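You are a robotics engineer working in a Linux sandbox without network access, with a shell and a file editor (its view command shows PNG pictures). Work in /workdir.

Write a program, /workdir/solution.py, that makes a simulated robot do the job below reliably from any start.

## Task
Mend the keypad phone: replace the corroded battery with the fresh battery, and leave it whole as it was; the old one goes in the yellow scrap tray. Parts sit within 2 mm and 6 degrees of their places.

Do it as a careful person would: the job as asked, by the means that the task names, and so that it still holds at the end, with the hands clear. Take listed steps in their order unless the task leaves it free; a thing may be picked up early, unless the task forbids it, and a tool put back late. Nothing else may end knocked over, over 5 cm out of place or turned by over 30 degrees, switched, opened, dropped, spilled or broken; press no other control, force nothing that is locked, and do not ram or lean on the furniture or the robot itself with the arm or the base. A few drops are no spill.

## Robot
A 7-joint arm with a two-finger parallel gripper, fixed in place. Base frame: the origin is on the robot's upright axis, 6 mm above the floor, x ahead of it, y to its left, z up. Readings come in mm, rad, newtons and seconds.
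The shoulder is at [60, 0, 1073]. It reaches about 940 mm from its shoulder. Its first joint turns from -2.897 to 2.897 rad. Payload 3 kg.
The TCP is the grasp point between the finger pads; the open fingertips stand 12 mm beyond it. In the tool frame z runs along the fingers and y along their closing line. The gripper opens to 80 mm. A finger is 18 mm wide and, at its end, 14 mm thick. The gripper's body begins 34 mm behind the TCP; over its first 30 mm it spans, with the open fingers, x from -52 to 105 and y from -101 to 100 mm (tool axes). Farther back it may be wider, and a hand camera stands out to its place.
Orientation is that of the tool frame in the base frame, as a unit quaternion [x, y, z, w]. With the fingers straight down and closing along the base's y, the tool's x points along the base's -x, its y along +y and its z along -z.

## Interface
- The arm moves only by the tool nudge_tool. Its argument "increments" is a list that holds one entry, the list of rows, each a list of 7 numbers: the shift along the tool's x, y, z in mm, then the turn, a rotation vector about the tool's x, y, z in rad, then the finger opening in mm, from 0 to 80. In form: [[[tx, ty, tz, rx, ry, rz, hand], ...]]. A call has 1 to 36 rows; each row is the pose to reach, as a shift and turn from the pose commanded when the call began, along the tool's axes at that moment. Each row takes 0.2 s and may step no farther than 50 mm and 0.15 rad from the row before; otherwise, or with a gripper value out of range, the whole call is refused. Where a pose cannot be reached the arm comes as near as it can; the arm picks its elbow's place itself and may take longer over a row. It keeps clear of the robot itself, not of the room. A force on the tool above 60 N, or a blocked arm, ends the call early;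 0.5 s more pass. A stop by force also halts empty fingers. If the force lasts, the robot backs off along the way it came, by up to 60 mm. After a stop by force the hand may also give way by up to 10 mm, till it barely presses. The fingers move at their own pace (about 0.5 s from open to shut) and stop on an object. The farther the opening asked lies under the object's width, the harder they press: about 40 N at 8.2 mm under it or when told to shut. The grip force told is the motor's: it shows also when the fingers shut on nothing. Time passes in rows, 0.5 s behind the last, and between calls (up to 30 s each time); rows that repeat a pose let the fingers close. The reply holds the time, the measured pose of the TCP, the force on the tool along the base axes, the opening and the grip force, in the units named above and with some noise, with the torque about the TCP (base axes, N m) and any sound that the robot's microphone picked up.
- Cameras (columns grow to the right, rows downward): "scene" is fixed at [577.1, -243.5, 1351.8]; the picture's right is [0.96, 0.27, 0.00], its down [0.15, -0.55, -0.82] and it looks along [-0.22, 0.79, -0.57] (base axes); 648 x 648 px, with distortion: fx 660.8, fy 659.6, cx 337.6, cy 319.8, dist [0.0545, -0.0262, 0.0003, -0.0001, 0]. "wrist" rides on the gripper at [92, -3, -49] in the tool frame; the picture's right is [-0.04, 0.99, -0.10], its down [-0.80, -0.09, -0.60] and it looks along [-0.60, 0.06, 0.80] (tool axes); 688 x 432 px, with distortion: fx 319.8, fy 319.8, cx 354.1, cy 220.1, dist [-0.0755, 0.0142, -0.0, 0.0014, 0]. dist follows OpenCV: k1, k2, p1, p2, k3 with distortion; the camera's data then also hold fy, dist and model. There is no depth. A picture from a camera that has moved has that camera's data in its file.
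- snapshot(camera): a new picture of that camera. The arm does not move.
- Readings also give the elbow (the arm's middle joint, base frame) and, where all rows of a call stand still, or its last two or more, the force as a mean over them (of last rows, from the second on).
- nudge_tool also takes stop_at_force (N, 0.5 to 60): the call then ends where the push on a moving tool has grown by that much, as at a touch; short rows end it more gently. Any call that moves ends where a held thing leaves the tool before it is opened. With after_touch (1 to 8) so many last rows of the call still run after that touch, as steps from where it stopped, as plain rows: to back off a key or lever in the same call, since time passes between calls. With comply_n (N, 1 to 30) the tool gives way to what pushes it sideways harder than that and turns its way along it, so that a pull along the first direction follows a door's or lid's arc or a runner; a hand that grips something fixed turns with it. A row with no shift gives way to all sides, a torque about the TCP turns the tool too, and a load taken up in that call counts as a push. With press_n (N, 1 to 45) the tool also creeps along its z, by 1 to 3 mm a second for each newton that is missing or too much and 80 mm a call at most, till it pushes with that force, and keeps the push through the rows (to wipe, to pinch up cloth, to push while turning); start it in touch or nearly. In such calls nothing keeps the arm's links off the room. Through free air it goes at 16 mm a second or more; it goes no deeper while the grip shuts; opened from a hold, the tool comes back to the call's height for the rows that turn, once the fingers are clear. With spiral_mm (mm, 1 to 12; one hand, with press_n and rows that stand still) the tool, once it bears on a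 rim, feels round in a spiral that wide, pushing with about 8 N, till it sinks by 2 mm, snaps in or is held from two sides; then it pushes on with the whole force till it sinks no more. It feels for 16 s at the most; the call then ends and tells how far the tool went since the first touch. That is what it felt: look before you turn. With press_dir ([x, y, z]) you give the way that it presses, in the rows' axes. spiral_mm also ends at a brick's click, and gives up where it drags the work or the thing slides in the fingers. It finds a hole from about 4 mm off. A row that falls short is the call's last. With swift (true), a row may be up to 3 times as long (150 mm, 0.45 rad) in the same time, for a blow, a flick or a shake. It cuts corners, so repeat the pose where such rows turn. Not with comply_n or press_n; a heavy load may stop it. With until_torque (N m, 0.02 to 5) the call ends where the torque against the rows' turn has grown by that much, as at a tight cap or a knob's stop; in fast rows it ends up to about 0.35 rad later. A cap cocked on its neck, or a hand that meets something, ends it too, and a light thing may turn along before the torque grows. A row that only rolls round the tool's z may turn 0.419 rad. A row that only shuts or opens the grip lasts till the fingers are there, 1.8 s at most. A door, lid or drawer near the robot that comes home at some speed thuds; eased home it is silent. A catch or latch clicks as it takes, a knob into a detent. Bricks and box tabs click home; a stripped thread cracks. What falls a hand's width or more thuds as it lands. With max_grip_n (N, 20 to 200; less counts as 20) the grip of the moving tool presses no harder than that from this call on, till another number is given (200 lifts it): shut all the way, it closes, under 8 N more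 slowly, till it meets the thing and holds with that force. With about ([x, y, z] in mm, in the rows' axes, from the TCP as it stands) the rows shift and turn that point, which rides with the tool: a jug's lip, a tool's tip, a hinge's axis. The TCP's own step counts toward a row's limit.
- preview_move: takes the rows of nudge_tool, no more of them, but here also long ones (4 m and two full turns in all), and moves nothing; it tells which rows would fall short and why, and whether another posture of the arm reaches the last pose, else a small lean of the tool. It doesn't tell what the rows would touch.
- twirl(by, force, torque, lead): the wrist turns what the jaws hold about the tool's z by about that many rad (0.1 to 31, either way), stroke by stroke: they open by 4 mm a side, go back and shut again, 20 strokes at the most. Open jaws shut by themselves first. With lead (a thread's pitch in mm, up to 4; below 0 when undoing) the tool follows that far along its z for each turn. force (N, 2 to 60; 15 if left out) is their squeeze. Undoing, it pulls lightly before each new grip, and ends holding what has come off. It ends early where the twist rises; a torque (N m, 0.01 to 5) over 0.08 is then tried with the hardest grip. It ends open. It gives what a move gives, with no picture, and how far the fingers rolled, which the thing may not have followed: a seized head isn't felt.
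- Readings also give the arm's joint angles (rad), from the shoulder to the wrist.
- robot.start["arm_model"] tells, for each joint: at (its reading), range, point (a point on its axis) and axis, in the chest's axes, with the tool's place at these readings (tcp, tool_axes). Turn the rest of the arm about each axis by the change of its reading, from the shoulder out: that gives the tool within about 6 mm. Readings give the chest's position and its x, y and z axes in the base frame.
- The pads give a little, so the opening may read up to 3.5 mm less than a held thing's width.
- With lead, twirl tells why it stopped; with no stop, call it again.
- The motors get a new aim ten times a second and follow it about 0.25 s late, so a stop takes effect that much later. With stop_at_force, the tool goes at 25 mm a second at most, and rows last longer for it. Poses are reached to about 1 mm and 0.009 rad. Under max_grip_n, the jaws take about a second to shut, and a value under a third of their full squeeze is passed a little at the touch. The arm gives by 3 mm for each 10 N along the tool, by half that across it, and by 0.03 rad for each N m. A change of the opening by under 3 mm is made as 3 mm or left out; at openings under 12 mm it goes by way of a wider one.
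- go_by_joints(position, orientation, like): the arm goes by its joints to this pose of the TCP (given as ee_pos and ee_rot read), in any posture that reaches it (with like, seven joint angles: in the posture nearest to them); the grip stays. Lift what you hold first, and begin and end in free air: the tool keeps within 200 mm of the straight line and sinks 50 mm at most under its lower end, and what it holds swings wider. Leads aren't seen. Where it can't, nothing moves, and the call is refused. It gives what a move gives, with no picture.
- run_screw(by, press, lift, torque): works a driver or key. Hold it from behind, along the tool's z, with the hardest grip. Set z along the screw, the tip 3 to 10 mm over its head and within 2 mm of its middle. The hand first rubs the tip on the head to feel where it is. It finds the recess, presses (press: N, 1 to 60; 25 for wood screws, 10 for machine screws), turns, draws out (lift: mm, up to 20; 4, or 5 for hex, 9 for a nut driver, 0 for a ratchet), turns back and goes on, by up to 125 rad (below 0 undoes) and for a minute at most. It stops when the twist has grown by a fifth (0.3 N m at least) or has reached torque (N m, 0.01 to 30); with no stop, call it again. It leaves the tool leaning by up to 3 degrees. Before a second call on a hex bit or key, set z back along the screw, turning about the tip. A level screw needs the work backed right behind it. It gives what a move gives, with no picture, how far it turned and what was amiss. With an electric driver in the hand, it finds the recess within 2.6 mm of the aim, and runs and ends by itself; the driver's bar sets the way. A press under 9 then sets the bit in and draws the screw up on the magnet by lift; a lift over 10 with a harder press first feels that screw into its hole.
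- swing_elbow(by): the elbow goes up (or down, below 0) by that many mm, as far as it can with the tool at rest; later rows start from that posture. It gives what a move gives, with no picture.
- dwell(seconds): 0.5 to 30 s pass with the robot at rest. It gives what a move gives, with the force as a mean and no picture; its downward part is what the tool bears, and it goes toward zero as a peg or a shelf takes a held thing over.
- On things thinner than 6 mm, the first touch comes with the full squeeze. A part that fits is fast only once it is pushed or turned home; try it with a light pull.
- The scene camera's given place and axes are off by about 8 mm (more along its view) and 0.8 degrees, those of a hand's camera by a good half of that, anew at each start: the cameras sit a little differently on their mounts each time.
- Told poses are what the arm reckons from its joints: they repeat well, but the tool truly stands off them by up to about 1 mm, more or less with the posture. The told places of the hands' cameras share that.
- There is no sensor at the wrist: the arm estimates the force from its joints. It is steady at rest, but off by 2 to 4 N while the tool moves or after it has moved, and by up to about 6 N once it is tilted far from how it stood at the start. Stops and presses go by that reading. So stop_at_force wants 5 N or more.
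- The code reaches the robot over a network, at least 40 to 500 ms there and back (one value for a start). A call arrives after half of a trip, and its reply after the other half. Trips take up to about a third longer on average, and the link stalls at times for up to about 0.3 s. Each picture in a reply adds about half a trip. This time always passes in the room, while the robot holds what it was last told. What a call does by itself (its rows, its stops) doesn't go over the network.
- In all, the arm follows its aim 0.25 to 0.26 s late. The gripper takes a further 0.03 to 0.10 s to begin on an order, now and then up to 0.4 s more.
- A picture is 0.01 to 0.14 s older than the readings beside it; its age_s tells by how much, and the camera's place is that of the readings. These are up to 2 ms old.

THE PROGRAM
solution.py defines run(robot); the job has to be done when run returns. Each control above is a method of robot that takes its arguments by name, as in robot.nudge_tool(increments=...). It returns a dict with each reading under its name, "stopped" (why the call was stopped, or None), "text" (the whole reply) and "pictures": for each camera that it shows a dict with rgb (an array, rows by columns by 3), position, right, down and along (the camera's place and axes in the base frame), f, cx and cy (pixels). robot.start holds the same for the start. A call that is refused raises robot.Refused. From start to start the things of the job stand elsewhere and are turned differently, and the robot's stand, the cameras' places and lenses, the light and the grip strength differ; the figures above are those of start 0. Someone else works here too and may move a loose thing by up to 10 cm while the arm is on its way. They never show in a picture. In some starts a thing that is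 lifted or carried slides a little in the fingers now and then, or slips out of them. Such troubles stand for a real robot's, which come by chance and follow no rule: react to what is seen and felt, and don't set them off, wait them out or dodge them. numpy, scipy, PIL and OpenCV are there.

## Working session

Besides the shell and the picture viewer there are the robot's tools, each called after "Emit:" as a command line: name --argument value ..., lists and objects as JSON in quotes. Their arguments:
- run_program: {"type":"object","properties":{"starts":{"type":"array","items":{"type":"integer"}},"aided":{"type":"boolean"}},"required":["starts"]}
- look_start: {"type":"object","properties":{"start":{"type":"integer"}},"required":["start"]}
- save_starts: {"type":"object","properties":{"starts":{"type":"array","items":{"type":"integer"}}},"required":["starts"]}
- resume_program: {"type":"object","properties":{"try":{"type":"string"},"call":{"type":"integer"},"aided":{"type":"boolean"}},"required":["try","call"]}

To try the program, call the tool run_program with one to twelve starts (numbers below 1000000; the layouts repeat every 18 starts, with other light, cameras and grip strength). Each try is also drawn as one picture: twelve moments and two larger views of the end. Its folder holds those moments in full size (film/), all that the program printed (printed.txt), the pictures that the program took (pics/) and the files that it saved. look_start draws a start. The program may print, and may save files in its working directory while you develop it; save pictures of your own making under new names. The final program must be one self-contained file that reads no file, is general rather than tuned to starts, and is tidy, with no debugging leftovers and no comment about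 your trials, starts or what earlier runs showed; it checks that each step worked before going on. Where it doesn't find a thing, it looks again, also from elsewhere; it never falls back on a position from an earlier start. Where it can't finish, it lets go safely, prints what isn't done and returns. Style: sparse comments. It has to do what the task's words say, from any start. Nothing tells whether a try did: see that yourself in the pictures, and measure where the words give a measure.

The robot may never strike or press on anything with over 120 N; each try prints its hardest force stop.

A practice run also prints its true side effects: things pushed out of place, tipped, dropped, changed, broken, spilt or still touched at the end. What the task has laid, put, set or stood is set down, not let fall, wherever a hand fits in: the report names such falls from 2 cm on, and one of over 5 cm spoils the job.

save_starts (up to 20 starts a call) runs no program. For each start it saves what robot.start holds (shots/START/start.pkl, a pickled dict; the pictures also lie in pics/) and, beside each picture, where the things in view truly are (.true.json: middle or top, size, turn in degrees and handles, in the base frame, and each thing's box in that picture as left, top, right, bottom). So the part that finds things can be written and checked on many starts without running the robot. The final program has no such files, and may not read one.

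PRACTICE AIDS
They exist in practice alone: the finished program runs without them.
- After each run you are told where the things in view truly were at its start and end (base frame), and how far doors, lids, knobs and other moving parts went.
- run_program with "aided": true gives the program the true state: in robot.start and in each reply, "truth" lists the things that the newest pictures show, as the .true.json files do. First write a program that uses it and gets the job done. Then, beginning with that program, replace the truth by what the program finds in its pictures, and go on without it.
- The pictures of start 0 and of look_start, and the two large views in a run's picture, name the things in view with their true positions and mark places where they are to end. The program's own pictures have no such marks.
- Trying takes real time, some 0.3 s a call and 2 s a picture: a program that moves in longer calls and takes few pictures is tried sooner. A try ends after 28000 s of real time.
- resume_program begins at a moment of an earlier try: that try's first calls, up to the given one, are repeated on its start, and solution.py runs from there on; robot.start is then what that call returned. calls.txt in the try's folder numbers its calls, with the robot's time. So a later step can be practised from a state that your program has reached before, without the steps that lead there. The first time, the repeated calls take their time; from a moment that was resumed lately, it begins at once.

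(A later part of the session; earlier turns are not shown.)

```bash
cd /workdir/src && cat b_fit.py c_find.py
```

```text
# ---------------------------------------------------------------- measuring by edges

class View:
    """A picture with its camera; mount corrects the camera's told pose."""

    def __init__(self, picture, mount=np.zeros(6)):
        self.rgb = np.asarray(picture["rgb"], np.float32)
        axes = np.column_stack([picture[k] for k in ("right", "down", "along")])
        self.told = rigid(Rotation.from_matrix(axes).as_matrix(), picture["position"])
        self.focal = np.array([picture["f"], picture.get("fy", picture["f"])])
        self.centre = np.array([picture["cx"], picture["cy"]])
        self.dist = np.array(picture.get("dist", np.zeros(5)), float)
        self.mount = mount
        self.hidden = np.zeros(self.rgb.shape[:2], np.uint8)

    @property
    def pose(self):
        return self.told @ offset(self.mount)

    @property
    def eye(self):
        return self.pose[:3, 3]

    def project(self, points):
        return self.pixels(apply(np.linalg.inv(self.pose), points))

    def pixels(self, local):
        xy = local[..., :2] / np.maximum(local[..., 2:], 1.0)
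        x, y = xy[..., 0], xy[..., 1]
        r2 = np.minimum(x * x + y * y, 3.5)
        k1, k2, p1, p2, k3 = self.dist
        radial = np.maximum(1 + r2 * (k1 + r2 * (k2 + r2 * k3)), 0.7)
        skew = np.stack([2 * p1 * x * y + p2 * (r2 + 2 * x * x),
                         2 * p2 * x * y + p1 * (r2 + 2 * y * y)], -1)
        return (xy * radial[..., None] + np.clip(skew, -0.1, 0.1)) * self.focal + self.centre

    def rays(self, pixels):
        lens = (np.reshape(pixels, (-1, 1, 2)) - self.centre) / self.focal
        xy = cv2.undistortPointsIter(lens, np.eye(3), self.dist, None, None,
                                     (cv2.TERM_CRITERIA_COUNT, 20, 0))[:, 0]
        return unit(np.c_[xy, np.ones(len(xy))] @ self.pose[:3, :3].T)

    def on_plane(self, pixels, z):
        rays = self.rays(pixels)
        return self.eye + rays * (z - self.eye[2]) / np.minimum(rays[:, 2:], -1e-3)

    def shows(self, pixels, margin=1):
        far = np.array(self.rgb.shape[1::-1]) - 1 - margin
        inside = np.clip(pixels, margin, far)
        column, row = np.moveaxis(inside.astype(int), -1, 0)
        return (inside == pixels).all(-1) & (self.hidden[row, column] == 0)

    def hide(self, solid):
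        outline = cv2.convexHull(np.clip(self.project(solid), -3000, 3000).astype(np.int32))
        cv2.fillConvexPoly(self.hidden, outline, 1)

    def sample(self, pixels):
        return cv2.remap(self.rgb, pixels.astype(np.float32), None, cv2.INTER_CUBIC,
                         borderMode=cv2.BORDER_REPLICATE).clip(0)

    def flatten(self, pose, half, step):
        """The picture laid on a pose's xy plane, half[i] steps each way, and where it is valid."""
        x, y = np.meshgrid(*(np.arange(-h, h + 1) * step for h in half))
        pixels = self.project(apply(pose, np.dstack([x, y, 0 * x])))
        return self.sample(pixels), self.shows(pixels)


def redness(rgb):
    return (rgb[..., 0] - rgb[..., 1]) / (rgb[..., 0] + rgb[..., 1] + 12)


def ring(length, width, radius, z=0.0, x=0.0):
    """A rounded rectangle, anticlockwise from above."""
    corners = []
    for k, (sx, sy) in enumerate([(1, 1), (-1, 1), (-1, -1), (1, -1)]):
        a = (k + np.linspace(0, 1, 8)) * np.pi / 2
        corners.append(np.c_[x + sx * (length / 2 - radius) + radius * np.cos(a),
                             sy * (width / 2 - radius) + radius * np.sin(a), np.full(8, z)])
    return np.vstack(corners)


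def rounded_box(size, corner, top, bottom, x=0.0):
    """Points on a box with rounded corners and rounded top and bottom edges."""
    layers = []
    for a in np.linspace(0, np.pi / 2, 6):
        for inset, z in ((top * (1 - np.cos(a)), top * (np.sin(a) - 1)),
                         (bottom * (1 - np.cos(a)), bottom * (1 - np.sin(a)) - size[2])):
            layers.append(ring(size[0] - 2 * inset, size[1] - 2 * inset, corner - inset, z, x))
    return np.vstack(layers)


def trace(line, spacing=1.5, closed=True):
    """Evenly spaced points and tangents along a line."""
    line = np.array(line, float)
    if closed:
        line = np.vstack([line, line[:1]])
    run = np.r_[0, np.cumsum(np.linalg.norm(np.diff(line, axis=0), axis=1) + 1e-9)]
    marks = np.arange(spacing / 2, run[-1], spacing)
    before, points, after = (np.column_stack([np.interp(marks + d, run, c) for c in line.T])
                             for d in (-0.3, 0, 0.3))
    return points, unit(after - before)


def silhouette(solid, eye):
    """The outline of a convex solid, anticlockwise as the eye sees it."""
    back = unit(eye - solid.mean(0))
    right = unit(np.cross([0.3, 1.0, 0.01], back))
    rays = solid - eye
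    seen = np.c_[rays @ right, rays @ np.cross(back, right)] / -(rays @ back)[:, None]
    return trace(solid[cv2.convexHull(seen.astype(np.float32), returnPoints=False)[:, 0]])


PHONE_SOLID = rounded_box(PHONE, 6.0, 1.2, 1.8)
HEAD_SOLID = rounded_box(HEAD, 6.0, 1.2, 0.5, (PHONE[0] - HEAD[0]) / 2)
COVER_SOLID = rounded_box(COVER, 5.9, 1.1, 0.9)
BATTERY_SOLID = rounded_box(BATTERY, 1.6, 0.4, 0.6)
LENS_EDGE = (*trace(ring(6.16, 6.16, 3.08, 0.3, LENS_X)[::-1], 0.7), "light")
BAND_EDGE = (*trace([[BAND_X, -14, 0], [BAND_X, 14, 0]], 1.0, closed=False), "light")
TOP_EDGE = (*trace(ring(*BATTERY[:2], 1.5)), "any")


# Each model lists (points, tangents, kind); the red or light side is on the left.
def phone_edges(eye):
    points, tangents = silhouette(PHONE_SOLID, eye)
    x, y, z = np.abs(points).T
    behind_blocks = (z > 7) & (((x > 25) & (x < 50)) | (y < 15))
    return [(points[~behind_blocks], tangents[~behind_blocks], "red"), LENS_EDGE]


def head_edges(eye):
    points, tangents = silhouette(HEAD_SOLID, eye)
    upper = points[:, 2] > -5
    return [(points[upper], tangents[upper], "red"), LENS_EDGE]


def cover_edges(eye):
    return [(*silhouette(COVER_SOLID, eye), "red")]


def fresh_edges(eye):
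    return [(*silhouette(BATTERY_SOLID, eye), "light"), BAND_EDGE]


def top_edges(eye):
    return [TOP_EDGE]


def find_edges(view, pixels, along, kind, reach):
    """How far outward each edge lies from its pixel, and whether there is one."""
    outward = np.c_[-along[:, 1], along[:, 0]]
    steps = np.arange(-reach - 2.5, reach + 2.6, 0.5)
    line = pixels[:, None] + outward[:, None] * steps[:, None]
    colour = sum(view.sample(line + along[:, None] * k) for k in (-1, 0, 1)) / 3
    smooth = ndimage.gaussian_filter1d(colour, 1.2, axis=1)
    inner, outer = smooth[:, 1:-9], smooth[:, 9:-1]
    falls = -2 * ndimage.gaussian_filter1d(colour, 1.5, axis=1, order=1)
    if kind == "red":
        fall = falls[..., 0] - falls[..., 1]
        merit = np.where(redness(inner) > 0.1, np.clip(redness(inner) - redness(outer), 0, 0.4), 0)
        merit *= np.clip((0.32 - redness(outer)) / 0.15, 0, 1)
    elif kind == "light":
        fall = -2 * ndimage.gaussian_filter1d(colour.min(-1), 1.5, axis=1, order=1)
        merit = np.clip(1 - (outer.min(-1) + 8) / (inner.min(-1) + 8), 0, 0.6)
    else:
        fall, merit = np.abs(falls).max(-1), 1.0
    left, middle, right = fall[:, 4:-6], fall[:, 5:-5], fall[:, 6:-4]
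    peak = (middle >= left) & (middle > right) & (middle > 2.5) & (merit > 0.1)
    score = peak * merit * np.sqrt(np.abs(middle)) * (1 - 0.4 * (steps[5:-5] / reach) ** 2)
    rows, best = np.arange(len(pixels)), score.argmax(1)
    a, b, c = left[rows, best], middle[rows, best], right[rows, best]
    distance = steps[5:-5][best] + 0.25 * (a - c) / np.minimum(a - 2 * b + c, -1e-6)
    return distance, outward, score[rows, best] > 0


@dataclass
class Fit:
    pose: np.ndarray
    scale: float
    mount: np.ndarray
    support: float


def fit(model, views, pose, scale, slack, scale_slack=0.0, mount_slack=np.zeros(6),
        reaches=(10, 6, 4, 3, 2, 2)):
    """Pull a model's edges onto those in the views.

    The slacks tell how far each value is expected to be off.
    Support is the share of edges that were found.
    """
    spread = np.maximum(np.r_[slack, scale_slack, mount_slack], 1e-7)
    probes = np.diag([1e-2] * 3 + [1e-4] * 4 + [1e-2] * 3 + [1e-4] * 3)
    state, support = np.zeros(13), 0.0

    def to_camera(view, x):
        return np.linalg.inv(view.told @ offset(view.mount + x[7:])) @ pose @ offset(x)

    def draw(view, points, x):
        return view.pixels(apply(to_camera(view, x), points * (scale + x[6])))

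    for reach in reaches:
        slopes, gaps, sought = [], [], 0
        for view in views:
            eye = np.linalg.inv(to_camera(view, state))[:3, 3] / (scale + state[6])
            for points, tangents, kind in model(eye):
                pixels = draw(view, points, state)
                keep = view.shows(pixels, 4)
                if not keep.any():
                    continue
                points, pixels = points[keep], pixels[keep]
                along = unit(draw(view, points + 0.1 * tangents[keep], state) - pixels)
                gap, outward, found = find_edges(view, pixels, along, kind, reach)
                slope = np.zeros((len(points), 13))
                for k in np.flatnonzero(spread > 1e-7):
                    shift = draw(view, points, state + probes[k]) - pixels
                    slope[:, k] = (shift * outward).sum(1) / probes[k, k]
                slopes.append(slope[found])
                gaps.append(gap[found])
                sought += len(points)
        if sum(map(len, gaps)) < 15:
            support = 0.0
            break
        slope, gap, change = np.vstack(slopes) * spread, np.concatenate(gaps), np.zeros(13)
        for width in np.linspace(reach, max(0.5, reach / 5), 5):
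            weight = 0.5 / (1 + ((gap - slope @ change) / width) ** 2) ** 2
            change = np.linalg.solve(slope.T * weight @ slope + np.eye(13),
                                     slope.T * weight @ gap - state / spread)
        state += change * spread
        support = (np.abs(gap - slope @ change) < 1.0).sum() / sought
        fit.res = gap - slope @ change; fit.sought = sought  #DEV
    return Fit(pose @ offset(state), scale + state[6], views[0].mount + state[7:], support)


# ---------------------------------------------------------------- finding things

def soften(image, sigma):
    return cv2.GaussianBlur(image.astype(np.float32), None, sigma)


def red(rgb):
    r, g, b = np.moveaxis(rgb, -1, 0)
    return np.clip((redness(rgb) - 0.12) / 0.15, 0, 1) * (g - b < 0.42 * (r - b))


def yellow(rgb):
    r, g, b = np.moveaxis(rgb, -1, 0)
    return np.clip(((np.minimum(r, g) - b) / (g + b + 12) - 0.15) / 0.12, 0, 1) * (g - b > 0.5 * (r - b))


def yellow_dish(rgb):
    return ndimage.binary_fill_holes(yellow(rgb) > 0.5).astype(np.float32)


def light(rgb):
    return np.sqrt(rgb.min(-1))


def hues(rgb):
    r, g, b = np.moveaxis(np.log(rgb + 12), -1, 0)
    return np.stack([8 * (r - g), 2 * (r + g) - 4 * b], -1)


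def outlines(rgb):
    steps = cv2.morphologyEx(soften(np.log(rgb + 20), 0.7), cv2.MORPH_GRADIENT, np.ones((3, 3)))
    return np.tanh(4 * steps.max(-1))


def matlike(rgb):
    warm, cool = rgb[..., 0], rgb[..., 1:].max(-1)
    return (cool - warm) / (cool + warm + 12) > 0.25


def sketch(size, *marks):
    """A top face at a pixel per mm; each mark is (x from, x to, y from, y to, shade)."""
    x, y = np.meshgrid(*(np.arange(-h, h + 1) for h in np.round(size[:2] / 2 + size[1] / 6)))
    face = ((np.abs(x) < size[0] / 2) & (np.abs(y) < size[1] / 2)).astype(np.float32)
    for x0, x1, y0, y1, shade in marks:
        face[(x >= x0) & (x <= x1) & (y >= y0) & (y <= y1)] = shade
    return face


@dataclass(eq=False)
class Face:
    """How one side of a part looks: its edges, and its pattern in a tint of the picture."""
    edges: object
    tint: object
    pattern: np.ndarray = None


@dataclass(eq=False)
class Part:
    name: str
    size: np.ndarray
    faces: list
    seat: np.ndarray = None
    pose: np.ndarray = None
    overturned: bool = False

    @property
    def face(self):
        return self.faces[-1 if self.overturned else 0]


SHELL = Face(cover_edges, red, sketch(COVER))
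LABEL = Face(fresh_edges, light, sketch(BATTERY, (15, 24, -15, 15, 0.2), (22, 25, 3, 11, 0.3),
                                        (-22, -2, 3, 13, 0.75), (-19, 1, -12, -9, 0.5)))
BLANK = Face(top_edges, outlines, outlines(np.dstack([20 * sketch(BATTERY)] * 3)))


def is_blank(view, pose, scale):
    """Whether a battery in this pose shows no print."""
    patch, valid = view.flatten(pose, (37, 18), scale / 2)
    shade = np.log(patch.mean(-1) + 12)
    return np.percentile(np.abs(soften(shade, 1.2) - soften(shade, 8)) * valid, 98) < 0.08


def grille_darkness(view, pose, scale):
    """How strongly the speaker's slots show where a cover in this pose has them."""
    patch, _ = view.flatten(pose @ level([GRILLE_X * scale, 0, 0]), (12, 30), 0.4)
    shade = np.log(patch[..., 0] + 12).mean(1)
    return np.r_[shade[:8], shade[-8:]].mean() - shade[20:41].mean()


def shows_tray(view, pose):
    """Whether the picture is yellow within a tray's walls and not around them."""
    inside = np.vstack([trace(ring(*TRAY[:2] * k, 5), 4)[0] for k in (0.3, 0.5, 0.7)])
    around = trace(ring(*TRAY[:2] + 50, 20, 9), 4)[0]
    shares = []
    for points in (inside, around):
        pixels = view.project(apply(pose, points))[None]
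        valid = view.shows(pixels)
        shares.append((yellow(view.sample(pixels)) * valid).sum() / max(valid.sum(), 10))
    log('   tray', np.array(shares))  #DEV
    return shares[0] > 0.85 and shares[1] < 0.15


def resemblance(face, view, pose, scale):
    rgb, valid = view.flatten(pose, np.array(face.pattern.shape[1::-1]) // 2, scale)
    if valid.mean() < 0.6:
        return 0.0
    a, b = (soften(image, 1.2)[valid] for image in (face.tint(rgb), face.pattern))
    return unit((a - a.mean(0)).ravel()) @ unit((b - b.mean(0)).ravel())


def search(face, view, heights, scale, allowed, squeeze=(1, 1)):
    """Level poses at which the picture resembles a face, the best first."""
    found, half = [], 170
    for z in heights:
        centre = view.on_plane(view.centre, z)[0]
        step = np.linalg.norm(centre - view.eye) / half
        rgb, valid = view.flatten(level(centre), (half, half), step)
        plan = face.tint(rgb)
        plan[~valid] = np.median(plan[valid], axis=0)
        plan = soften(plan, 1.2 / step)
        plan[::2] += 0.02  # keeps blank areas from matching anything
        fx, fy = np.multiply(squeeze, scale / step)
        pattern = cv2.resize(soften(face.pattern, 1.2), None, fx=fx, fy=fy)
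        middle = (np.array(pattern.shape[1::-1]) - 1) / 2
        for degrees in range(0, 360, 10):
            turn = cv2.getRotationMatrix2D((half, half), degrees, 1)
            rotated = cv2.warpAffine(plan, turn, plan.shape[:2], flags=cv2.INTER_NEAREST,
                                     borderMode=cv2.BORDER_REPLICATE)
            scores = cv2.matchTemplate(rotated, pattern, cv2.TM_CCOEFF_NORMED)
            for _ in range(3):
                _, score, _, corner = cv2.minMaxLoc(scores)
                shift = np.r_[(corner + middle - half) * step, 0]
                found.append((score, level(centre, np.radians(degrees)) @ level(shift)))
                cv2.circle(scores, corner, int(25 / step), 0, -1)
    best = []
    for score, pose in sorted(found, key=lambda entry: -entry[0]):
        if score > 0.55 and allowed(pose) and all(apart(pose, other) > 15 for other in best):
            best.append(pose)
            log('   cand', round(score, 2), pose)  #DEV
            if len(best) == 3:
                break
    return best


def sight_phone(view):
    """Roughly where the red thing on the mat is, by its direction and apparent size."""
    mask = (soften(red(view.rgb), 1.5) > 0.5).astype(np.uint8)
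    circle = np.array([flat(a)[:2] for a in np.linspace(0, 2 * np.pi, 48)])
    blobs = []
    for contour in cv2.findContours(mask, cv2.RETR_EXTERNAL, cv2.CHAIN_APPROX_SIMPLE)[0]:
        m = cv2.moments(cv2.convexHull(contour))
        if m["m00"] > 400:
            centre = np.array([m["m10"], m["m01"]]) / m["m00"]
            around = centre + np.sqrt(m["m00"]) * np.array([1.6, 2.0, 2.4])[:, None, None] * circle
            on_mat = (matlike(view.sample(around)) & view.shows(around)).mean()
            blobs.append((on_mat, m["m00"], tuple(centre)))
    on_mat, area, centre = max(blobs, default=(0, 0, None))
    if on_mat < 0.4:
        return None
    ray = view.rays(centre)[0]
    face = PHONE[0] * PHONE[1] * abs(ray[2]) + PHONE[:2].mean() * PHONE[2] * np.hypot(*ray[:2])
    solid_angle = area * (ray @ view.pose[:3, 2]) ** 3 / view.focal.prod()
    return view.eye + ray * np.sqrt(face / solid_angle)


def crossing(eyes, rays):
    """The points nearest to several rays each, and how far the rays miss them."""
    across = np.eye(3) - rays[..., :, None] * rays[..., None, :]
    eyes = np.array(eyes)[:, None, :, None]
    points = np.linalg.solve(across.sum(0) + 1e-9 * np.eye(3), (across @ eyes).sum(0))
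    return points[..., 0], np.linalg.norm(across @ (points - eyes), axis=(2, 3)).max(0)


def stereo_points(views):
    sift = cv2.SIFT_create(contrastThreshold=0.01)
    features = []
    for view in views:
        grey = cv2.normalize(view.rgb.mean(-1), None, 0, 255, cv2.NORM_MINMAX, cv2.CV_8U)
        marks, codes = sift.detectAndCompute(grey, 1 - view.hidden)
        if len(marks) > 10:
            features.append((view.eye, view.rays([mark.pt for mark in marks]), codes))
    cloud = [np.empty((0, 3))]
    for (eye_a, rays_a, codes_a), (eye_b, rays_b, codes_b) in combinations(features, 2):
        pairs = [(best.queryIdx, best.trainIdx)
                 for best, second in cv2.BFMatcher().knnMatch(codes_a, codes_b, k=2)
                 if best.distance < 0.8 * second.distance]
        if pairs and np.linalg.norm(eye_a - eye_b) > 60:
            a, b = np.transpose(pairs)
            points, miss = crossing([eye_a, eye_b], np.array([rays_a[a], rays_b[b]]))
            cloud.append(points[miss < 1.0])
    return np.vstack(cloud)


@dataclass
class Board:
    """An upright board: x runs along it and z points out of its face."""
    pose: np.ndarray
    half_width: float

    def clearance(self, points):
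        x, _, z = apply(np.linalg.inv(self.pose), points).T
        return np.maximum(z, np.abs(x) - self.half_width).min()


def find_board(views, phone):
    cloud = stereo_points(views) - phone
    cloud = cloud[(cloud[:, 2] > -10) & (np.linalg.norm(cloud, axis=1) < 450)]
    if len(cloud) < 25:
        return None
    a, b, c = cloud[np.random.default_rng(0).integers(len(cloud), size=(3, 1500))]
    normals = unit(np.cross(b - a, c - a))
    near = np.abs(normals @ cloud.T - (normals * a).sum(1)[:, None]) < 3
    near[np.hypot(*normals.T[:2]) < 0.6] = False
    face = cloud[near[near.sum(1).argmax()]] + phone
    if len(face) < 25:
        return None
    middle = face.mean(0)
    normal = np.linalg.svd(face - middle, full_matrices=False)[2][2]
    normal *= np.sign(normal @ (phone - middle))
    along = unit(np.cross(UP, normal))
    ends = np.sort((face - middle) @ along)[[0, -1]]
    axes = np.column_stack([along, np.cross(normal, along), normal])
    log('board', len(face), len(cloud), middle + along * ends.mean(), normal, np.ptp(ends))  #DEV
    return Board(rigid(axes, middle + along * ends.mean()), np.ptp(ends) / 2 + 45)


class Mat:
    """A map of the work mat around the phone."""
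    STEP = 3.0
    HALF = (140, 100)

    def __init__(self, views, frame):
        self.frame = frame
        plans = [view.flatten(frame, self.HALF, self.STEP) for view in views]
        bare = ndimage.median_filter(np.any([matlike(rgb) & valid for rgb, valid in plans], axis=0), 3)
        labels, count = ndimage.label(ndimage.binary_opening(bare, iterations=2))
        if not count:
            raise Trouble("the work mat is nowhere to be seen")
        bare = labels == 1 + np.bincount(labels.ravel())[1:].argmax()
        self.free = ndimage.distance_transform_edt(bare) * self.STEP
        centre, size, degrees = cv2.minAreaRect(cv2.findNonZero(bare.astype(np.uint8)))
        centre = np.r_[np.subtract(centre, self.HALF) * self.STEP, 0]
        self.pose = frame @ level(centre, np.radians(degrees + 90 * (size[0] < size[1])))
        self.half_size = np.sort(size)[::-1] * self.STEP / 2
        log('mat', step_between(frame, self.pose), self.half_size)  #DEV

    def room(self, points):
        """How far bare mat extends around each point."""
        cells = apply(np.linalg.inv(self.frame), points)[:, :2] / self.STEP + self.HALF
        return ndimage.map_coordinates(self.free, cells.T[::-1], order=1)

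    def outside(self, points):
        """How far each point lies past the mat's ends and past its sides."""
        return np.abs(apply(np.linalg.inv(self.pose), points)[..., :2]) - self.half_size
```

```bash
cd /workdir/src && cat d_arm.py e_bench.py
```

```text
# ---------------------------------------------------------------- the arm

def pointing_down(heading, pitch):
    """Tool axes with the camera looking along heading; pitch lifts the camera's side."""
    return Rotation.from_euler("ZY", [heading, pitch]).as_matrix() @ np.diag([-1.0, 1.0, -1.0])


def fingertips(pose, opening=0.0):
    reach = opening / 2 + np.array([0, 7, 14])
    return apply(pose, list(product((-9, 0, 9), np.r_[-reach, reach], [12])))


def tip_height(pose):
    return fingertips(pose)[:, 2].min()


def with_tips_at(pose, z):
    return moved(pose, (z - tip_height(pose)) * UP)


def hand_on(turn, pitch):
    """The tool's pose in a part's frame with the fingertips on the middle of its top."""
    axes = pointing_down(turn, pitch)
    contact = np.array([-5 * np.tanh(pitch / 0.2), 0.0, 12.0])
    return with_tips_at(rigid(axes, -axes @ contact), 0.0)


class Arm:
    REACH = 716.0
    TO_WRIST = 207.0
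    WRIST_OFFSET = 88.0

    def __init__(self, robot):
        self.robot = robot
        self.now = robot.start
        self.opening = 80.0
        self.held_width = 0.0
        self.open_catches = 0
        self.clicked = False
        self.mount = np.zeros(6)
        self.camera = np.linalg.inv(self.pose) @ View(robot.start["pictures"]["wrist"]).told
        model = robot.start["arm_model"]
        self.shoulder = np.add(robot.start["chest position"], model["point"][1])
        self.roll_middle = np.mean(model["range"][6])
        self.roll_span = np.ptp(model["range"][6]) / 2

    @property
    def pose(self):
        return rigid(Rotation.from_quat(self.now["ee_rot"]).as_matrix(), self.now["ee_pos"])

    @property
    def force(self):
        return np.array(self.now.get("mean force", self.now["wrist_force"]), float)

    @property
    def width(self):
        return self.now["gripper_width"]

    def spare_reach(self, pose):
        """What is left of the arm's stretch or of the wrist's roll (a radian counts 100 mm)."""
        x, y, z = pose[:3, :3].T @ (pose[:3, 3] - self.shoulder)
        stretch = np.hypot(z - self.TO_WRIST, np.hypot(x, y) - self.WRIST_OFFSET)
        roll = wrap(np.arctan2(y, -x) - self.roll_middle)
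        return min(self.REACH - stretch, 100 * (self.roll_span - abs(roll) - 0.05))

    def heading(self, pose):
        """The tool's heading, counted so that a turn never crosses the wrist's stop."""
        x, y, _ = pose[:3, 3] - self.shoulder
        middle = np.arctan2(y, x) - self.roll_middle
        return middle + wrap(np.arctan2(-pose[0, 1], pose[1, 1]) - middle)

    def path(self, a, b, step):
        turn = self.heading(b) - self.heading(a)
        lean = step_between(turned(turn) @ a, b) * [0, 0, 0, 1, 1, 1]
        shift = b[:3, 3] - a[:3, 3]
        count = int(max(np.linalg.norm(shift) / step, (abs(turn) + np.linalg.norm(lean)) / 0.14)) + 1
        return [rigid((turned(t * turn) @ a @ offset(t * lean))[:3, :3], a[:3, 3] + t * shift)
                for t in np.arange(1, count + 1) / count]

    def move(self, goal, step=35.0, hold=1, **options):
        """Go from the measured pose to a goal; tells whether a touch stopped the move."""
        start = self.pose
        poses = self.path(start, goal, step) + [goal] * hold
        for k in range(0, len(poses), 36):
            rows = [[*map(float, step_between(start, pose)), float(self.opening)]
                    for pose in poses[k:k + 36]]
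            start = poses[k:k + 36][-1]
            self.now = self.robot.nudge_tool(increments=[rows], **options)
            stopped = self.now["stopped"]
            for sound in re.findall("snap|pop", str(self.now.get("heard"))):
                self.open_catches = max(0, self.open_catches + (1 if sound == "pop" else -1))
                self.clicked = self.open_catches == 0
            if self.held_width and (self.width < self.held_width - 8 or "left the tool" in str(stopped)):
                self.held_width = 0.0
                raise Trouble("the part slipped out of the fingers")
            if stopped and not options.keys() & {"stop_at_force", "press_n"}:
                raise Trouble(f"the arm was stopped: {stopped}")
            if stopped:
                return True
        return False

    def shift(self, by, **options):
        return self.move(moved(self.pose, np.asarray(by)), **options)

    def settle(self, goal):
        """Correct the pose finely, unless something is in the way."""
        rest = self.force
        for _ in range(4):
            error = np.abs(step_between(self.pose, goal))
            there = error[:3].max() < 0.25 and error[3:].max() < 0.005
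            if there or np.linalg.norm(self.force - rest) > 9:
                break
            self.move(goal, step=4)

    def open(self, opening):
        self.held_width = 0.0
        if min(opening, 80.0) != self.opening:
            self.opening = min(opening, 80.0)
            self.move(self.pose, hold=2)

    def grip(self, width):
        self.opening = 0.0
        self.move(self.pose, hold=3, max_grip_n=40)
        log('grip', self.width, round(width, 1), self.now['grasp_force'])  #DEV
        if not width - 5 < self.width < width + 3:
            self.open(width + 14)
            raise Trouble("the fingers did not close on the part")
        self.held_width = self.width

    def lower(self, depth, step=1.2):
        """Go down until something is touched; tells whether it was."""
        return self.shift(-depth * UP, step=step, hold=0, stop_at_force=7)

    def unload(self, load):
        """The small sideways shift that gives way to a load on the tool."""
        sideways = load * [1, 1, 0]
        size = np.linalg.norm(sideways)
        return unit(sideways) * np.clip((size - 1.0) / 4, 0, 1.5)

    def push(self, rest, force, until_click=0.0):
        """Press down from a touch, harder while a click is awaited, then ease off again."""
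        start, travel = self.pose, np.zeros(3)
        for _ in range(32):
            load = self.force - rest
            missing = max(force, 0.0 if self.clicked else until_click) - load[2]
            if missing < 1 or np.linalg.norm(step_between(start, self.pose)[:3]) > 5:
                break
            change = self.unload(load) - min(1.6, missing / 2.5 + 0.3) * UP
            self.shift(change, hold=2)
            travel += change
        log('push', self.force - rest, step_between(start, self.pose)[:3], travel)  #DEV
        self.shift(self.pose[:3, 3] - start[:3, 3] - travel, step=4)

    def wriggle(self):
        """Feel for the seat in a small spiral under a light push."""
        down = list(map(float, -self.pose[2, :3]))
        self.move(self.pose, hold=4, press_n=12, press_dir=down, spiral_mm=3)
        self.shift(3 * UP)

    def trip(self, sweep):
        """Let go in mid sweep, so that a part with its foot on the mat tips forward."""
        start, self.held_width, self.opening = self.pose, 0.0, self.width + 14
        rows = [[*map(float, step_between(start, moved(start, t * sweep))), self.opening * (t == 1)]
                for t in (0.22, 0.7, 1, 1, 1)]
        self.now = self.robot.nudge_tool(increments=[rows])

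    def pull(self, bearing):
        """Draw the held part up by a few mm while bearing sideways with the given force."""
        start, rest = self.pose, self.force
        for k in range(40):
            load = self.force - rest
            if self.pose[2, 3] > start[2, 3] + 3:
                return
            if load[2] < -45:
                break
            sideways = self.unload(load + bearing) * (apart(self.pose, start) < 2.5)
            building = k < 10 and np.linalg.norm(sideways) > 1.0
            self.shift(sideways + (0.0 if building else 1.5) * UP, hold=2)
            log('   pull', self.force - rest, self.pose[:3, 3] - start[:3, 3], self.now.get('heard'))  #DEV
        raise Trouble("the part does not come out")

    def picture(self):
        view = View(self.robot.snapshot(camera="wrist")["pictures"]["wrist"], self.mount)
        view.tool = view.told @ np.linalg.inv(self.camera)
        pad = [(x, y, z) for x in (-10, 10) for y in (-0.5, 15.5) for z in (-8, 13)]
        stem = [(x, y, z) for x in (-12, 12) for y, z in ((6, -6), (17, -6), (14, -40), (34, -40))]
        for side, solid in product((-1, 1), (pad, stem)):
            view.hide(apply(view.tool, np.add(solid, [0, self.width / 2, 0]) * [1, side, 1]))
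        return view


# ---------------------------------------------------------------- looking round the bench

TALL_THINGS = 160.0
QUARTERS = np.arange(4) * np.pi / 2
LEVEL_SLACK = np.array([10, 10, 10, 0, 0, 0.2])
TILT_SLACK = np.array([10, 10, 10, 0.3, 0.3, 0.2])
MOUNT_SLACK = np.array([3, 3, 5, 0.007, 0.007, 0.007])
LEANS = [offset([0, 0, 0, *lean * flat(side)]) for lean in (0.3, 0.6) for side in QUARTERS]

# Changes of heading, pitch, distance and aim for a view that is blocked, the mildest first.
VIEW_CHANGES = sorted(product(np.arange(-9, 10) / 3, (0, 0.15, -0.15, -0.3, -0.5, -0.7),
                              (0, 30, 70, 140), (0, 30, 60, 110)),
                      key=lambda c: np.linalg.norm(np.divide(c, (1.0, 0.4, 70, 45))))


class Bench:
    """Knows where things are and moves the hand safely among them."""

    def __init__(self, robot):
        self.robot = robot
        self.arm = Arm(robot)
        self.scale = 1.0
        self.board = self.mat = None
        self.fixtures = []
        self.phone = Part("phone", PHONE, [Face(phone_edges, red, sketch(PHONE, (38, 45, -4, 4, 0.0)))])
        self.tray = Part("scrap tray", TRAY, [Face(None, yellow_dish, sketch(TRAY))])
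        self.cover = Part("cover", COVER, [SHELL], COVER_SEAT)
        self.old = Part("corroded battery", BATTERY, [Face(top_edges, hues), BLANK], BATTERY_SEAT)
        self.fresh = Part("fresh battery", BATTERY, [LABEL, BLANK], BATTERY_SEAT)

    @property
    def top(self):
        return self.phone.pose[2, 3]

    @property
    def table(self):
        return self.top - JIG_HEIGHT * self.scale

    @property
    def outward(self):
        """The heading across the phone, away from the robot."""
        side = np.sign(self.phone.pose[:3, 1] @ (self.phone.pose[:3, 3] - self.arm.shoulder))
        return yaw_of(self.phone.pose) + side * np.pi / 2

    def seat(self, part):
        return self.phone.pose @ level(part.seat * self.scale)

    def boxes(self, points, part):
        """For everything on the mat but this part: its top, its size and each point's gap to it."""
        loose = [(other.pose, other.size) for other in (self.tray, self.cover, self.fresh, self.old)
                 if other is not part and other.pose is not None]
        for pose, size in self.fixtures + loose:
            outside = np.abs(apply(np.linalg.inv(levelled(pose)), points)) - size / 2
            yield max(pose[2, 3], self.table + size[2]), size, outside[:, :2].max(1)

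    def gap(self, points, part):
        return np.min([gaps for *_, gaps in self.boxes(points, part)], axis=0)

    def room(self, points, part):
        return np.minimum(self.mat.room(points), self.gap(points, part))

    def ground(self, points, part):
        """The height of whatever stands at or right beside each point."""
        heights = self.table + 5.0 * (self.mat.room(points) < 6)
        for top, size, gaps in self.boxes(points, part):
            solid = (gaps < 3) & ((gaps > -10) | (size is not TRAY))
            heights = np.where(solid, np.maximum(heights, top), heights)
        return heights

    def clearance(self, pose):
        """How far the hand's body is from the things on the bench."""
        points = apply(pose, HAND)
        floor = np.full(len(points), self.table + 22)
        if self.mat:
            past_end, past_side = self.mat.outside(points).T
            border = (past_side > -20) & (points[:, 2] < self.table + 40)
            if border.any():
                border &= self.gap(points, None) > 25
            floor[border | (self.mat.room(points) > 15)] = self.table + 8
            floor[past_end > 50] = self.table + TALL_THINGS
        floor[np.linalg.norm(points[:, :2] - self.phone.pose[:2, 3], axis=1) < 85] = self.top
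        spare = (points[:, 2] - floor).min()
        return min(spare, self.board.clearance(points)) if self.board else spare

    def strain(self, pose):
        """How awkward a tool pose is; infinite if it cannot be taken."""
        reach = self.arm.spare_reach(pose)
        room = self.clearance(pose) - 5 if reach > 0 else -1
        return max(0, 1 - reach / 16) + max(0, 0.5 - room / 24) if room > 0 else np.inf

    def travel(self, goal, step=35.0, hold=1):
        """Go to a pose, by a detour upward and away from the leaflet where that is needed."""
        start = self.arm.pose
        away = unit(self.board.pose[:3, 2] * [1, 1, 0]) if self.board else -flat(self.outward)
        low = self.top + 12
        for rise, back in product((0, 25, 70), (0, 25, 50, 90, 140)):
            stops = [moved(with_tips_at(end, max(tip_height(end), low + rise)), back * away)
                     for end in (start, goal)]
            if not back and not rise:
                stops = [stop for stop, end in zip(stops, (start, goal)) if tip_height(end) < low - 7]
            route = [start, *stops, goal]
            poses = [pose for a, b in zip(route, route[1:]) for pose in self.arm.path(a, b, 20)]
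            needed = min(4, self.clearance(start) - 1)
            if all(self.clearance(pose) > needed and self.arm.spare_reach(pose) > -2 for pose in poses):
                break
        else:
            raise Trouble("there is no free way for the hand")
        if back and tip_height(start) < low - 7:
            self.arm.move(with_tips_at(start, low), hold=0)
        for stop in stops:
            self.arm.move(stop, step, hold=0)
        for _ in range(3):
            self.arm.move(goal, step, hold)
            if np.linalg.norm(step_between(self.arm.pose, goal) * [1, 1, 1, 100, 100, 100]) < 6:
                return
            log('fell short', step_between(self.arm.pose, goal), self.arm.spare_reach(goal), self.arm.now['joint angles'])  #DEV
        raise Trouble("the hand did not get where it was sent")

    def look(self, target, heading, pitch=0.0, distance=150.0):
        """A picture of a point, from as near to the wished view as the arm can stand."""
        def options():
            for turn, lean, extra, back in VIEW_CHANGES:
                axes = pointing_down(heading + turn, pitch + lean)
                sight = axes @ apply(self.arm.camera, [0, 0, distance + extra])
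                pose = rigid(axes, target - sight + back * inward)
                yield with_tips_at(pose, max(tip_height(pose), self.top + 15))

        inward = unit((self.arm.shoulder - target) * [1, 1, 0])
        pose = next((pose for pose in options()
                     if self.arm.spare_reach(pose) > 10 and self.clearance(pose) > 12), None)
        if pose is None:
            raise Trouble("there is no place to look from")
        self.travel(pose, hold=2)
        self.arm.open(80)
        return self.arm.picture()

    def overviews(self, back=0.0):
        for along in (0, -150, 150):
            target = apply(self.phone.pose, [along, 0, 0]) - back * flat(self.outward)
            yield self.look(target, self.outward, 0.1, 330)

    def allowed(self, pose):
        before_board = not self.board or self.board.clearance([pose[:3, 3]]) > 0
        return before_board and (not self.mat or self.mat.outside(pose[:3, 3]).max() < 50)

    def first_views(self):
        """Pictures from the hand's present height: where the scene camera points, then all round."""
        arm = self.arm
        height, start = max(arm.pose[2, 3], arm.shoulder[2] - 50), arm.pose[:3, 3] - arm.shoulder
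        seen = sight_phone(View(self.robot.snapshot(camera="scene")["pictures"]["scene"]))
        stands = [(np.arctan2(start[1], start[0]) + turn, 520) for turn in (0, -0.7, -1.4, 0.7, 1.4)]
        if seen is not None:
            x, y, _ = seen - arm.shoulder
            stands.insert(0, (np.arctan2(y, x), np.clip(np.hypot(x, y) - 150, 400, 650)))
        for azimuth, radius in stands:
            stand = rigid(pointing_down(azimuth, 0.05), arm.shoulder + radius * flat(azimuth))
            arm.move(at_height(stand, height), hold=2)
            yield arm.picture()

    def find_phone(self):
        for view in self.first_views():
            seen = sight_phone(view)
            poses = [] if seen is None else search(self.phone.face, view, [seen[2]], 1.0, self.allowed)
            for pose in poses:
                if apart(pose, level(seen)) < 25:
                    return pose
        raise Trouble("the phone is nowhere to be seen")

    def calibrate(self, views, reaches):
        """Measure the phone's pose and size together with the hand camera's true mount."""
        result = fit(phone_edges, views, self.phone.pose, self.scale, LEVEL_SLACK,
                     0.05, MOUNT_SLACK, reaches)
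        log('calibrate', result.pose, round(result.scale, 3), result.mount, round(result.support, 2))  #DEV
        if result.support < 0.5:
            raise Trouble("the phone could not be measured")
        self.phone.pose, self.scale, self.arm.mount = result.pose, result.scale, result.mount
        for view in views:
            view.mount = result.mount

    def survey(self):
        self.phone.pose = self.find_phone()
        views = list(self.overviews())
        sights = [(view.eye, sight_phone(view)) for view in views]
        sights = [(eye, unit(seen - eye)[None]) for eye, seen in sights
                  if seen is not None and apart(level(seen), self.phone.pose) < 60]
        if len(sights) > 1:
            eyes, rays = zip(*sights)
            self.phone.pose[:3, 3] = crossing(eyes, np.array(rays))[0][0] + 4 * UP
        self.calibrate(views, (12, 8, 6, 4, 3, 2))
        self.board = find_board(views, self.phone.pose[:3, 3])
        if not self.board:
            views += self.overviews(back=-50)
            self.board = find_board(views, self.phone.pose[:3, 3])

        across, along = self.outward, yaw_of(self.phone.pose) + np.pi
        stations = [(0, across - 0.6 * wrap(along - across), 0.0, 170), (35, across, 0.25, 140),
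                    (-35, across, -0.05, 150), (0, along, 0.5, 150), (10, along, 0.0, 130)]
        close = [self.look(apply(self.phone.pose, [x, 0, 0]), *station) for x, *station in stations]
        self.calibrate(views + close, (24, 16, 10, 6, 4, 3, 2, 2))
        self.board = find_board(views + close, self.phone.pose[:3, 3])
        self.mat = Mat(views, at_height(self.phone.pose, self.table))
        for part in (self.tray, self.fresh):
            sightings = [(resemblance(part.face, view, pose, self.scale), pose) for view in views
                         for pose in search(part.face, view, [self.table + 18], self.scale, self.allowed)]
            part.pose = max(sightings, key=lambda entry: entry[0], default=(0, None))[1]
        self.cover.pose, self.old.pose = self.seat(self.cover), self.seat(self.old)
        self.fixtures = [(self.mat.frame @ level([x * self.scale, 0, 0]), np.multiply(size, self.scale))
                         for x, size in JIG_BOXES]
        if self.fresh.pose is not None:
            self.fixtures.append((at_height(self.fresh.pose, self.table), BATTERY_STAND))

    def masked(self, part, view):
        """For the cover, blank out the phone's head, which is just as red."""
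        if part is self.cover:
            view.hide(apply(self.phone.pose, HEAD_SOLID * self.scale))
        return view

    def candidates(self, part, view):
        """Faces and poses at which a picture may show a part, lying flat or foreshortened by leaning."""
        for face in part.faces:
            for pose in search(face, view, self.table + np.array([8, 21, 34]), self.scale, self.allowed):
                yield face, pose
        for face, squeeze in product(part.faces, ((0.72, 1), (1, 0.7))):
            for pose in search(face, view, [self.table + 16], self.scale, self.allowed, squeeze)[:1]:
                yield face, pose

    def match(self, face, views, pose, reaches=(10, 6, 4, 3, 2, 2)):
        """The best fit of a face near a pose, level unless it clearly lies tilted."""
        def attempt(start, slack):
            result = fit(face.edges, views, start, self.scale, slack, reaches=reaches)
            likeness = max(resemblance(face, view, result.pose, self.scale) for view in views[-2:])
            result.support *= likeness if likeness > (0.72 if face is BLANK else 0.65) else 0.0
            return result

        best = attempt(levelled(pose), LEVEL_SLACK)
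        starts, to_beat = [best.pose, pose], best.support + 0.05
        if best.support < 0.8:
            starts += [levelled(pose) @ lean for lean in LEANS]
        for start in starts:
            tilted = attempt(start, TILT_SLACK)
            if tilt_of(tilted.pose) > 0.04 and tilted.support > to_beat:
                best, to_beat = tilted, tilted.support
        log('   match', face.tint.__name__, len(views), best.pose, round(best.support, 2))  #DEV
        return best

    def credible(self, part, face, view, pose):
        """A battery must truly show this face, and must not be the other battery."""
        if part is self.cover:
            return True
        other = self.fresh if part is self.old else self.old
        taken = other.pose is not None and apart(pose, other.pose) < 15
        return is_blank(view, pose, self.scale) == (face is BLANK) and not taken

    def sighting(self, part, view):
        """The face and pose of a part as one picture shows them."""
        if part is self.tray:
            poses = search(part.face, view, [self.table + 16], self.scale, self.allowed)
            return (part.face, poses[0]) if poses else None
        best, support = None, 0.35
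        for face, pose in self.candidates(part, self.masked(part, view)):
            result = self.match(face, [view], pose)
            if result.support > support and self.credible(part, face, view, result.pose):
                best, support = (face, result.pose), result.support
            if support > 0.8:
                break
        return best

    def wider_views(self, part):
        yield from self.overviews()
        if part.pose is not None:
            for turn in (-2, 0, 2):
                yield self.look(part.pose[:3, 3], self.outward + turn, 0.2, 210)
        yield from self.overviews(back=90)

    def guesses(self, part):
        if part.pose is not None:
            yield part.pose
        for view in self.wider_views(part):
            seen = self.sighting(part, view)
            if seen:
                yield seen[1]

    def right_way_round(self, face, view, pose):
        """The pose or its look-alike that is turned end for end, whichever the picture bears out."""
        label_shift = (BAND_X - BATTERY[0] / 2) * self.scale if face is LABEL else 0.0
        twin = pose @ level([label_shift, 0, 0], np.pi)
        if face is SHELL:
            return max(pose, twin, key=lambda end: grille_darkness(view, end, self.scale))
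        return max(pose, twin, key=lambda end: self.match(face, [view], end).support)

    def measure(self, part, guess):
        """Look closely for a part near a guess; tells whether it was found."""
        pitch, distance = (0.3, 240) if part is self.tray else (0.35, 190)
        views = [self.look(guess[:3, 3], self.arm.heading(self.arm.pose), pitch, distance)]
        seen = self.sighting(part, views[0])
        if not seen:
            return False
        face, pose = seen
        if part is not self.tray:
            pose = self.right_way_round(face, views[0], pose)
            for pitch in (0.5, 0.0):
                views.append(self.masked(part, self.look(pose[:3, 3], yaw_of(pose) + np.pi, pitch, 135)))
            pose = self.match(face, views, pose, (20, 14, 9, 6, 4, 3)).pose
            fine = self.match(face, views, self.right_way_round(face, views[1], pose))
            if fine.support < 0.55 or not self.credible(part, face, views[1], fine.pose):
                return False
            pose = fine.pose
        hollow = face is SHELL and max(grille_darkness(view, pose, self.scale) for view in views) < 0.08
        part.pose, part.overturned = pose, face is BLANK or hollow
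        log('located', part.name, pose, error_of(part, pose), 'OVERTURNED' * int(part.overturned))  #DEV
        return True

    def locate(self, part):
        """Measure where a part lies, looking further afield if it is not where it was."""
        if not any(self.measure(part, guess) for guess in self.guesses(part)):
            raise Trouble(f"the {part.name} is nowhere to be seen")
```

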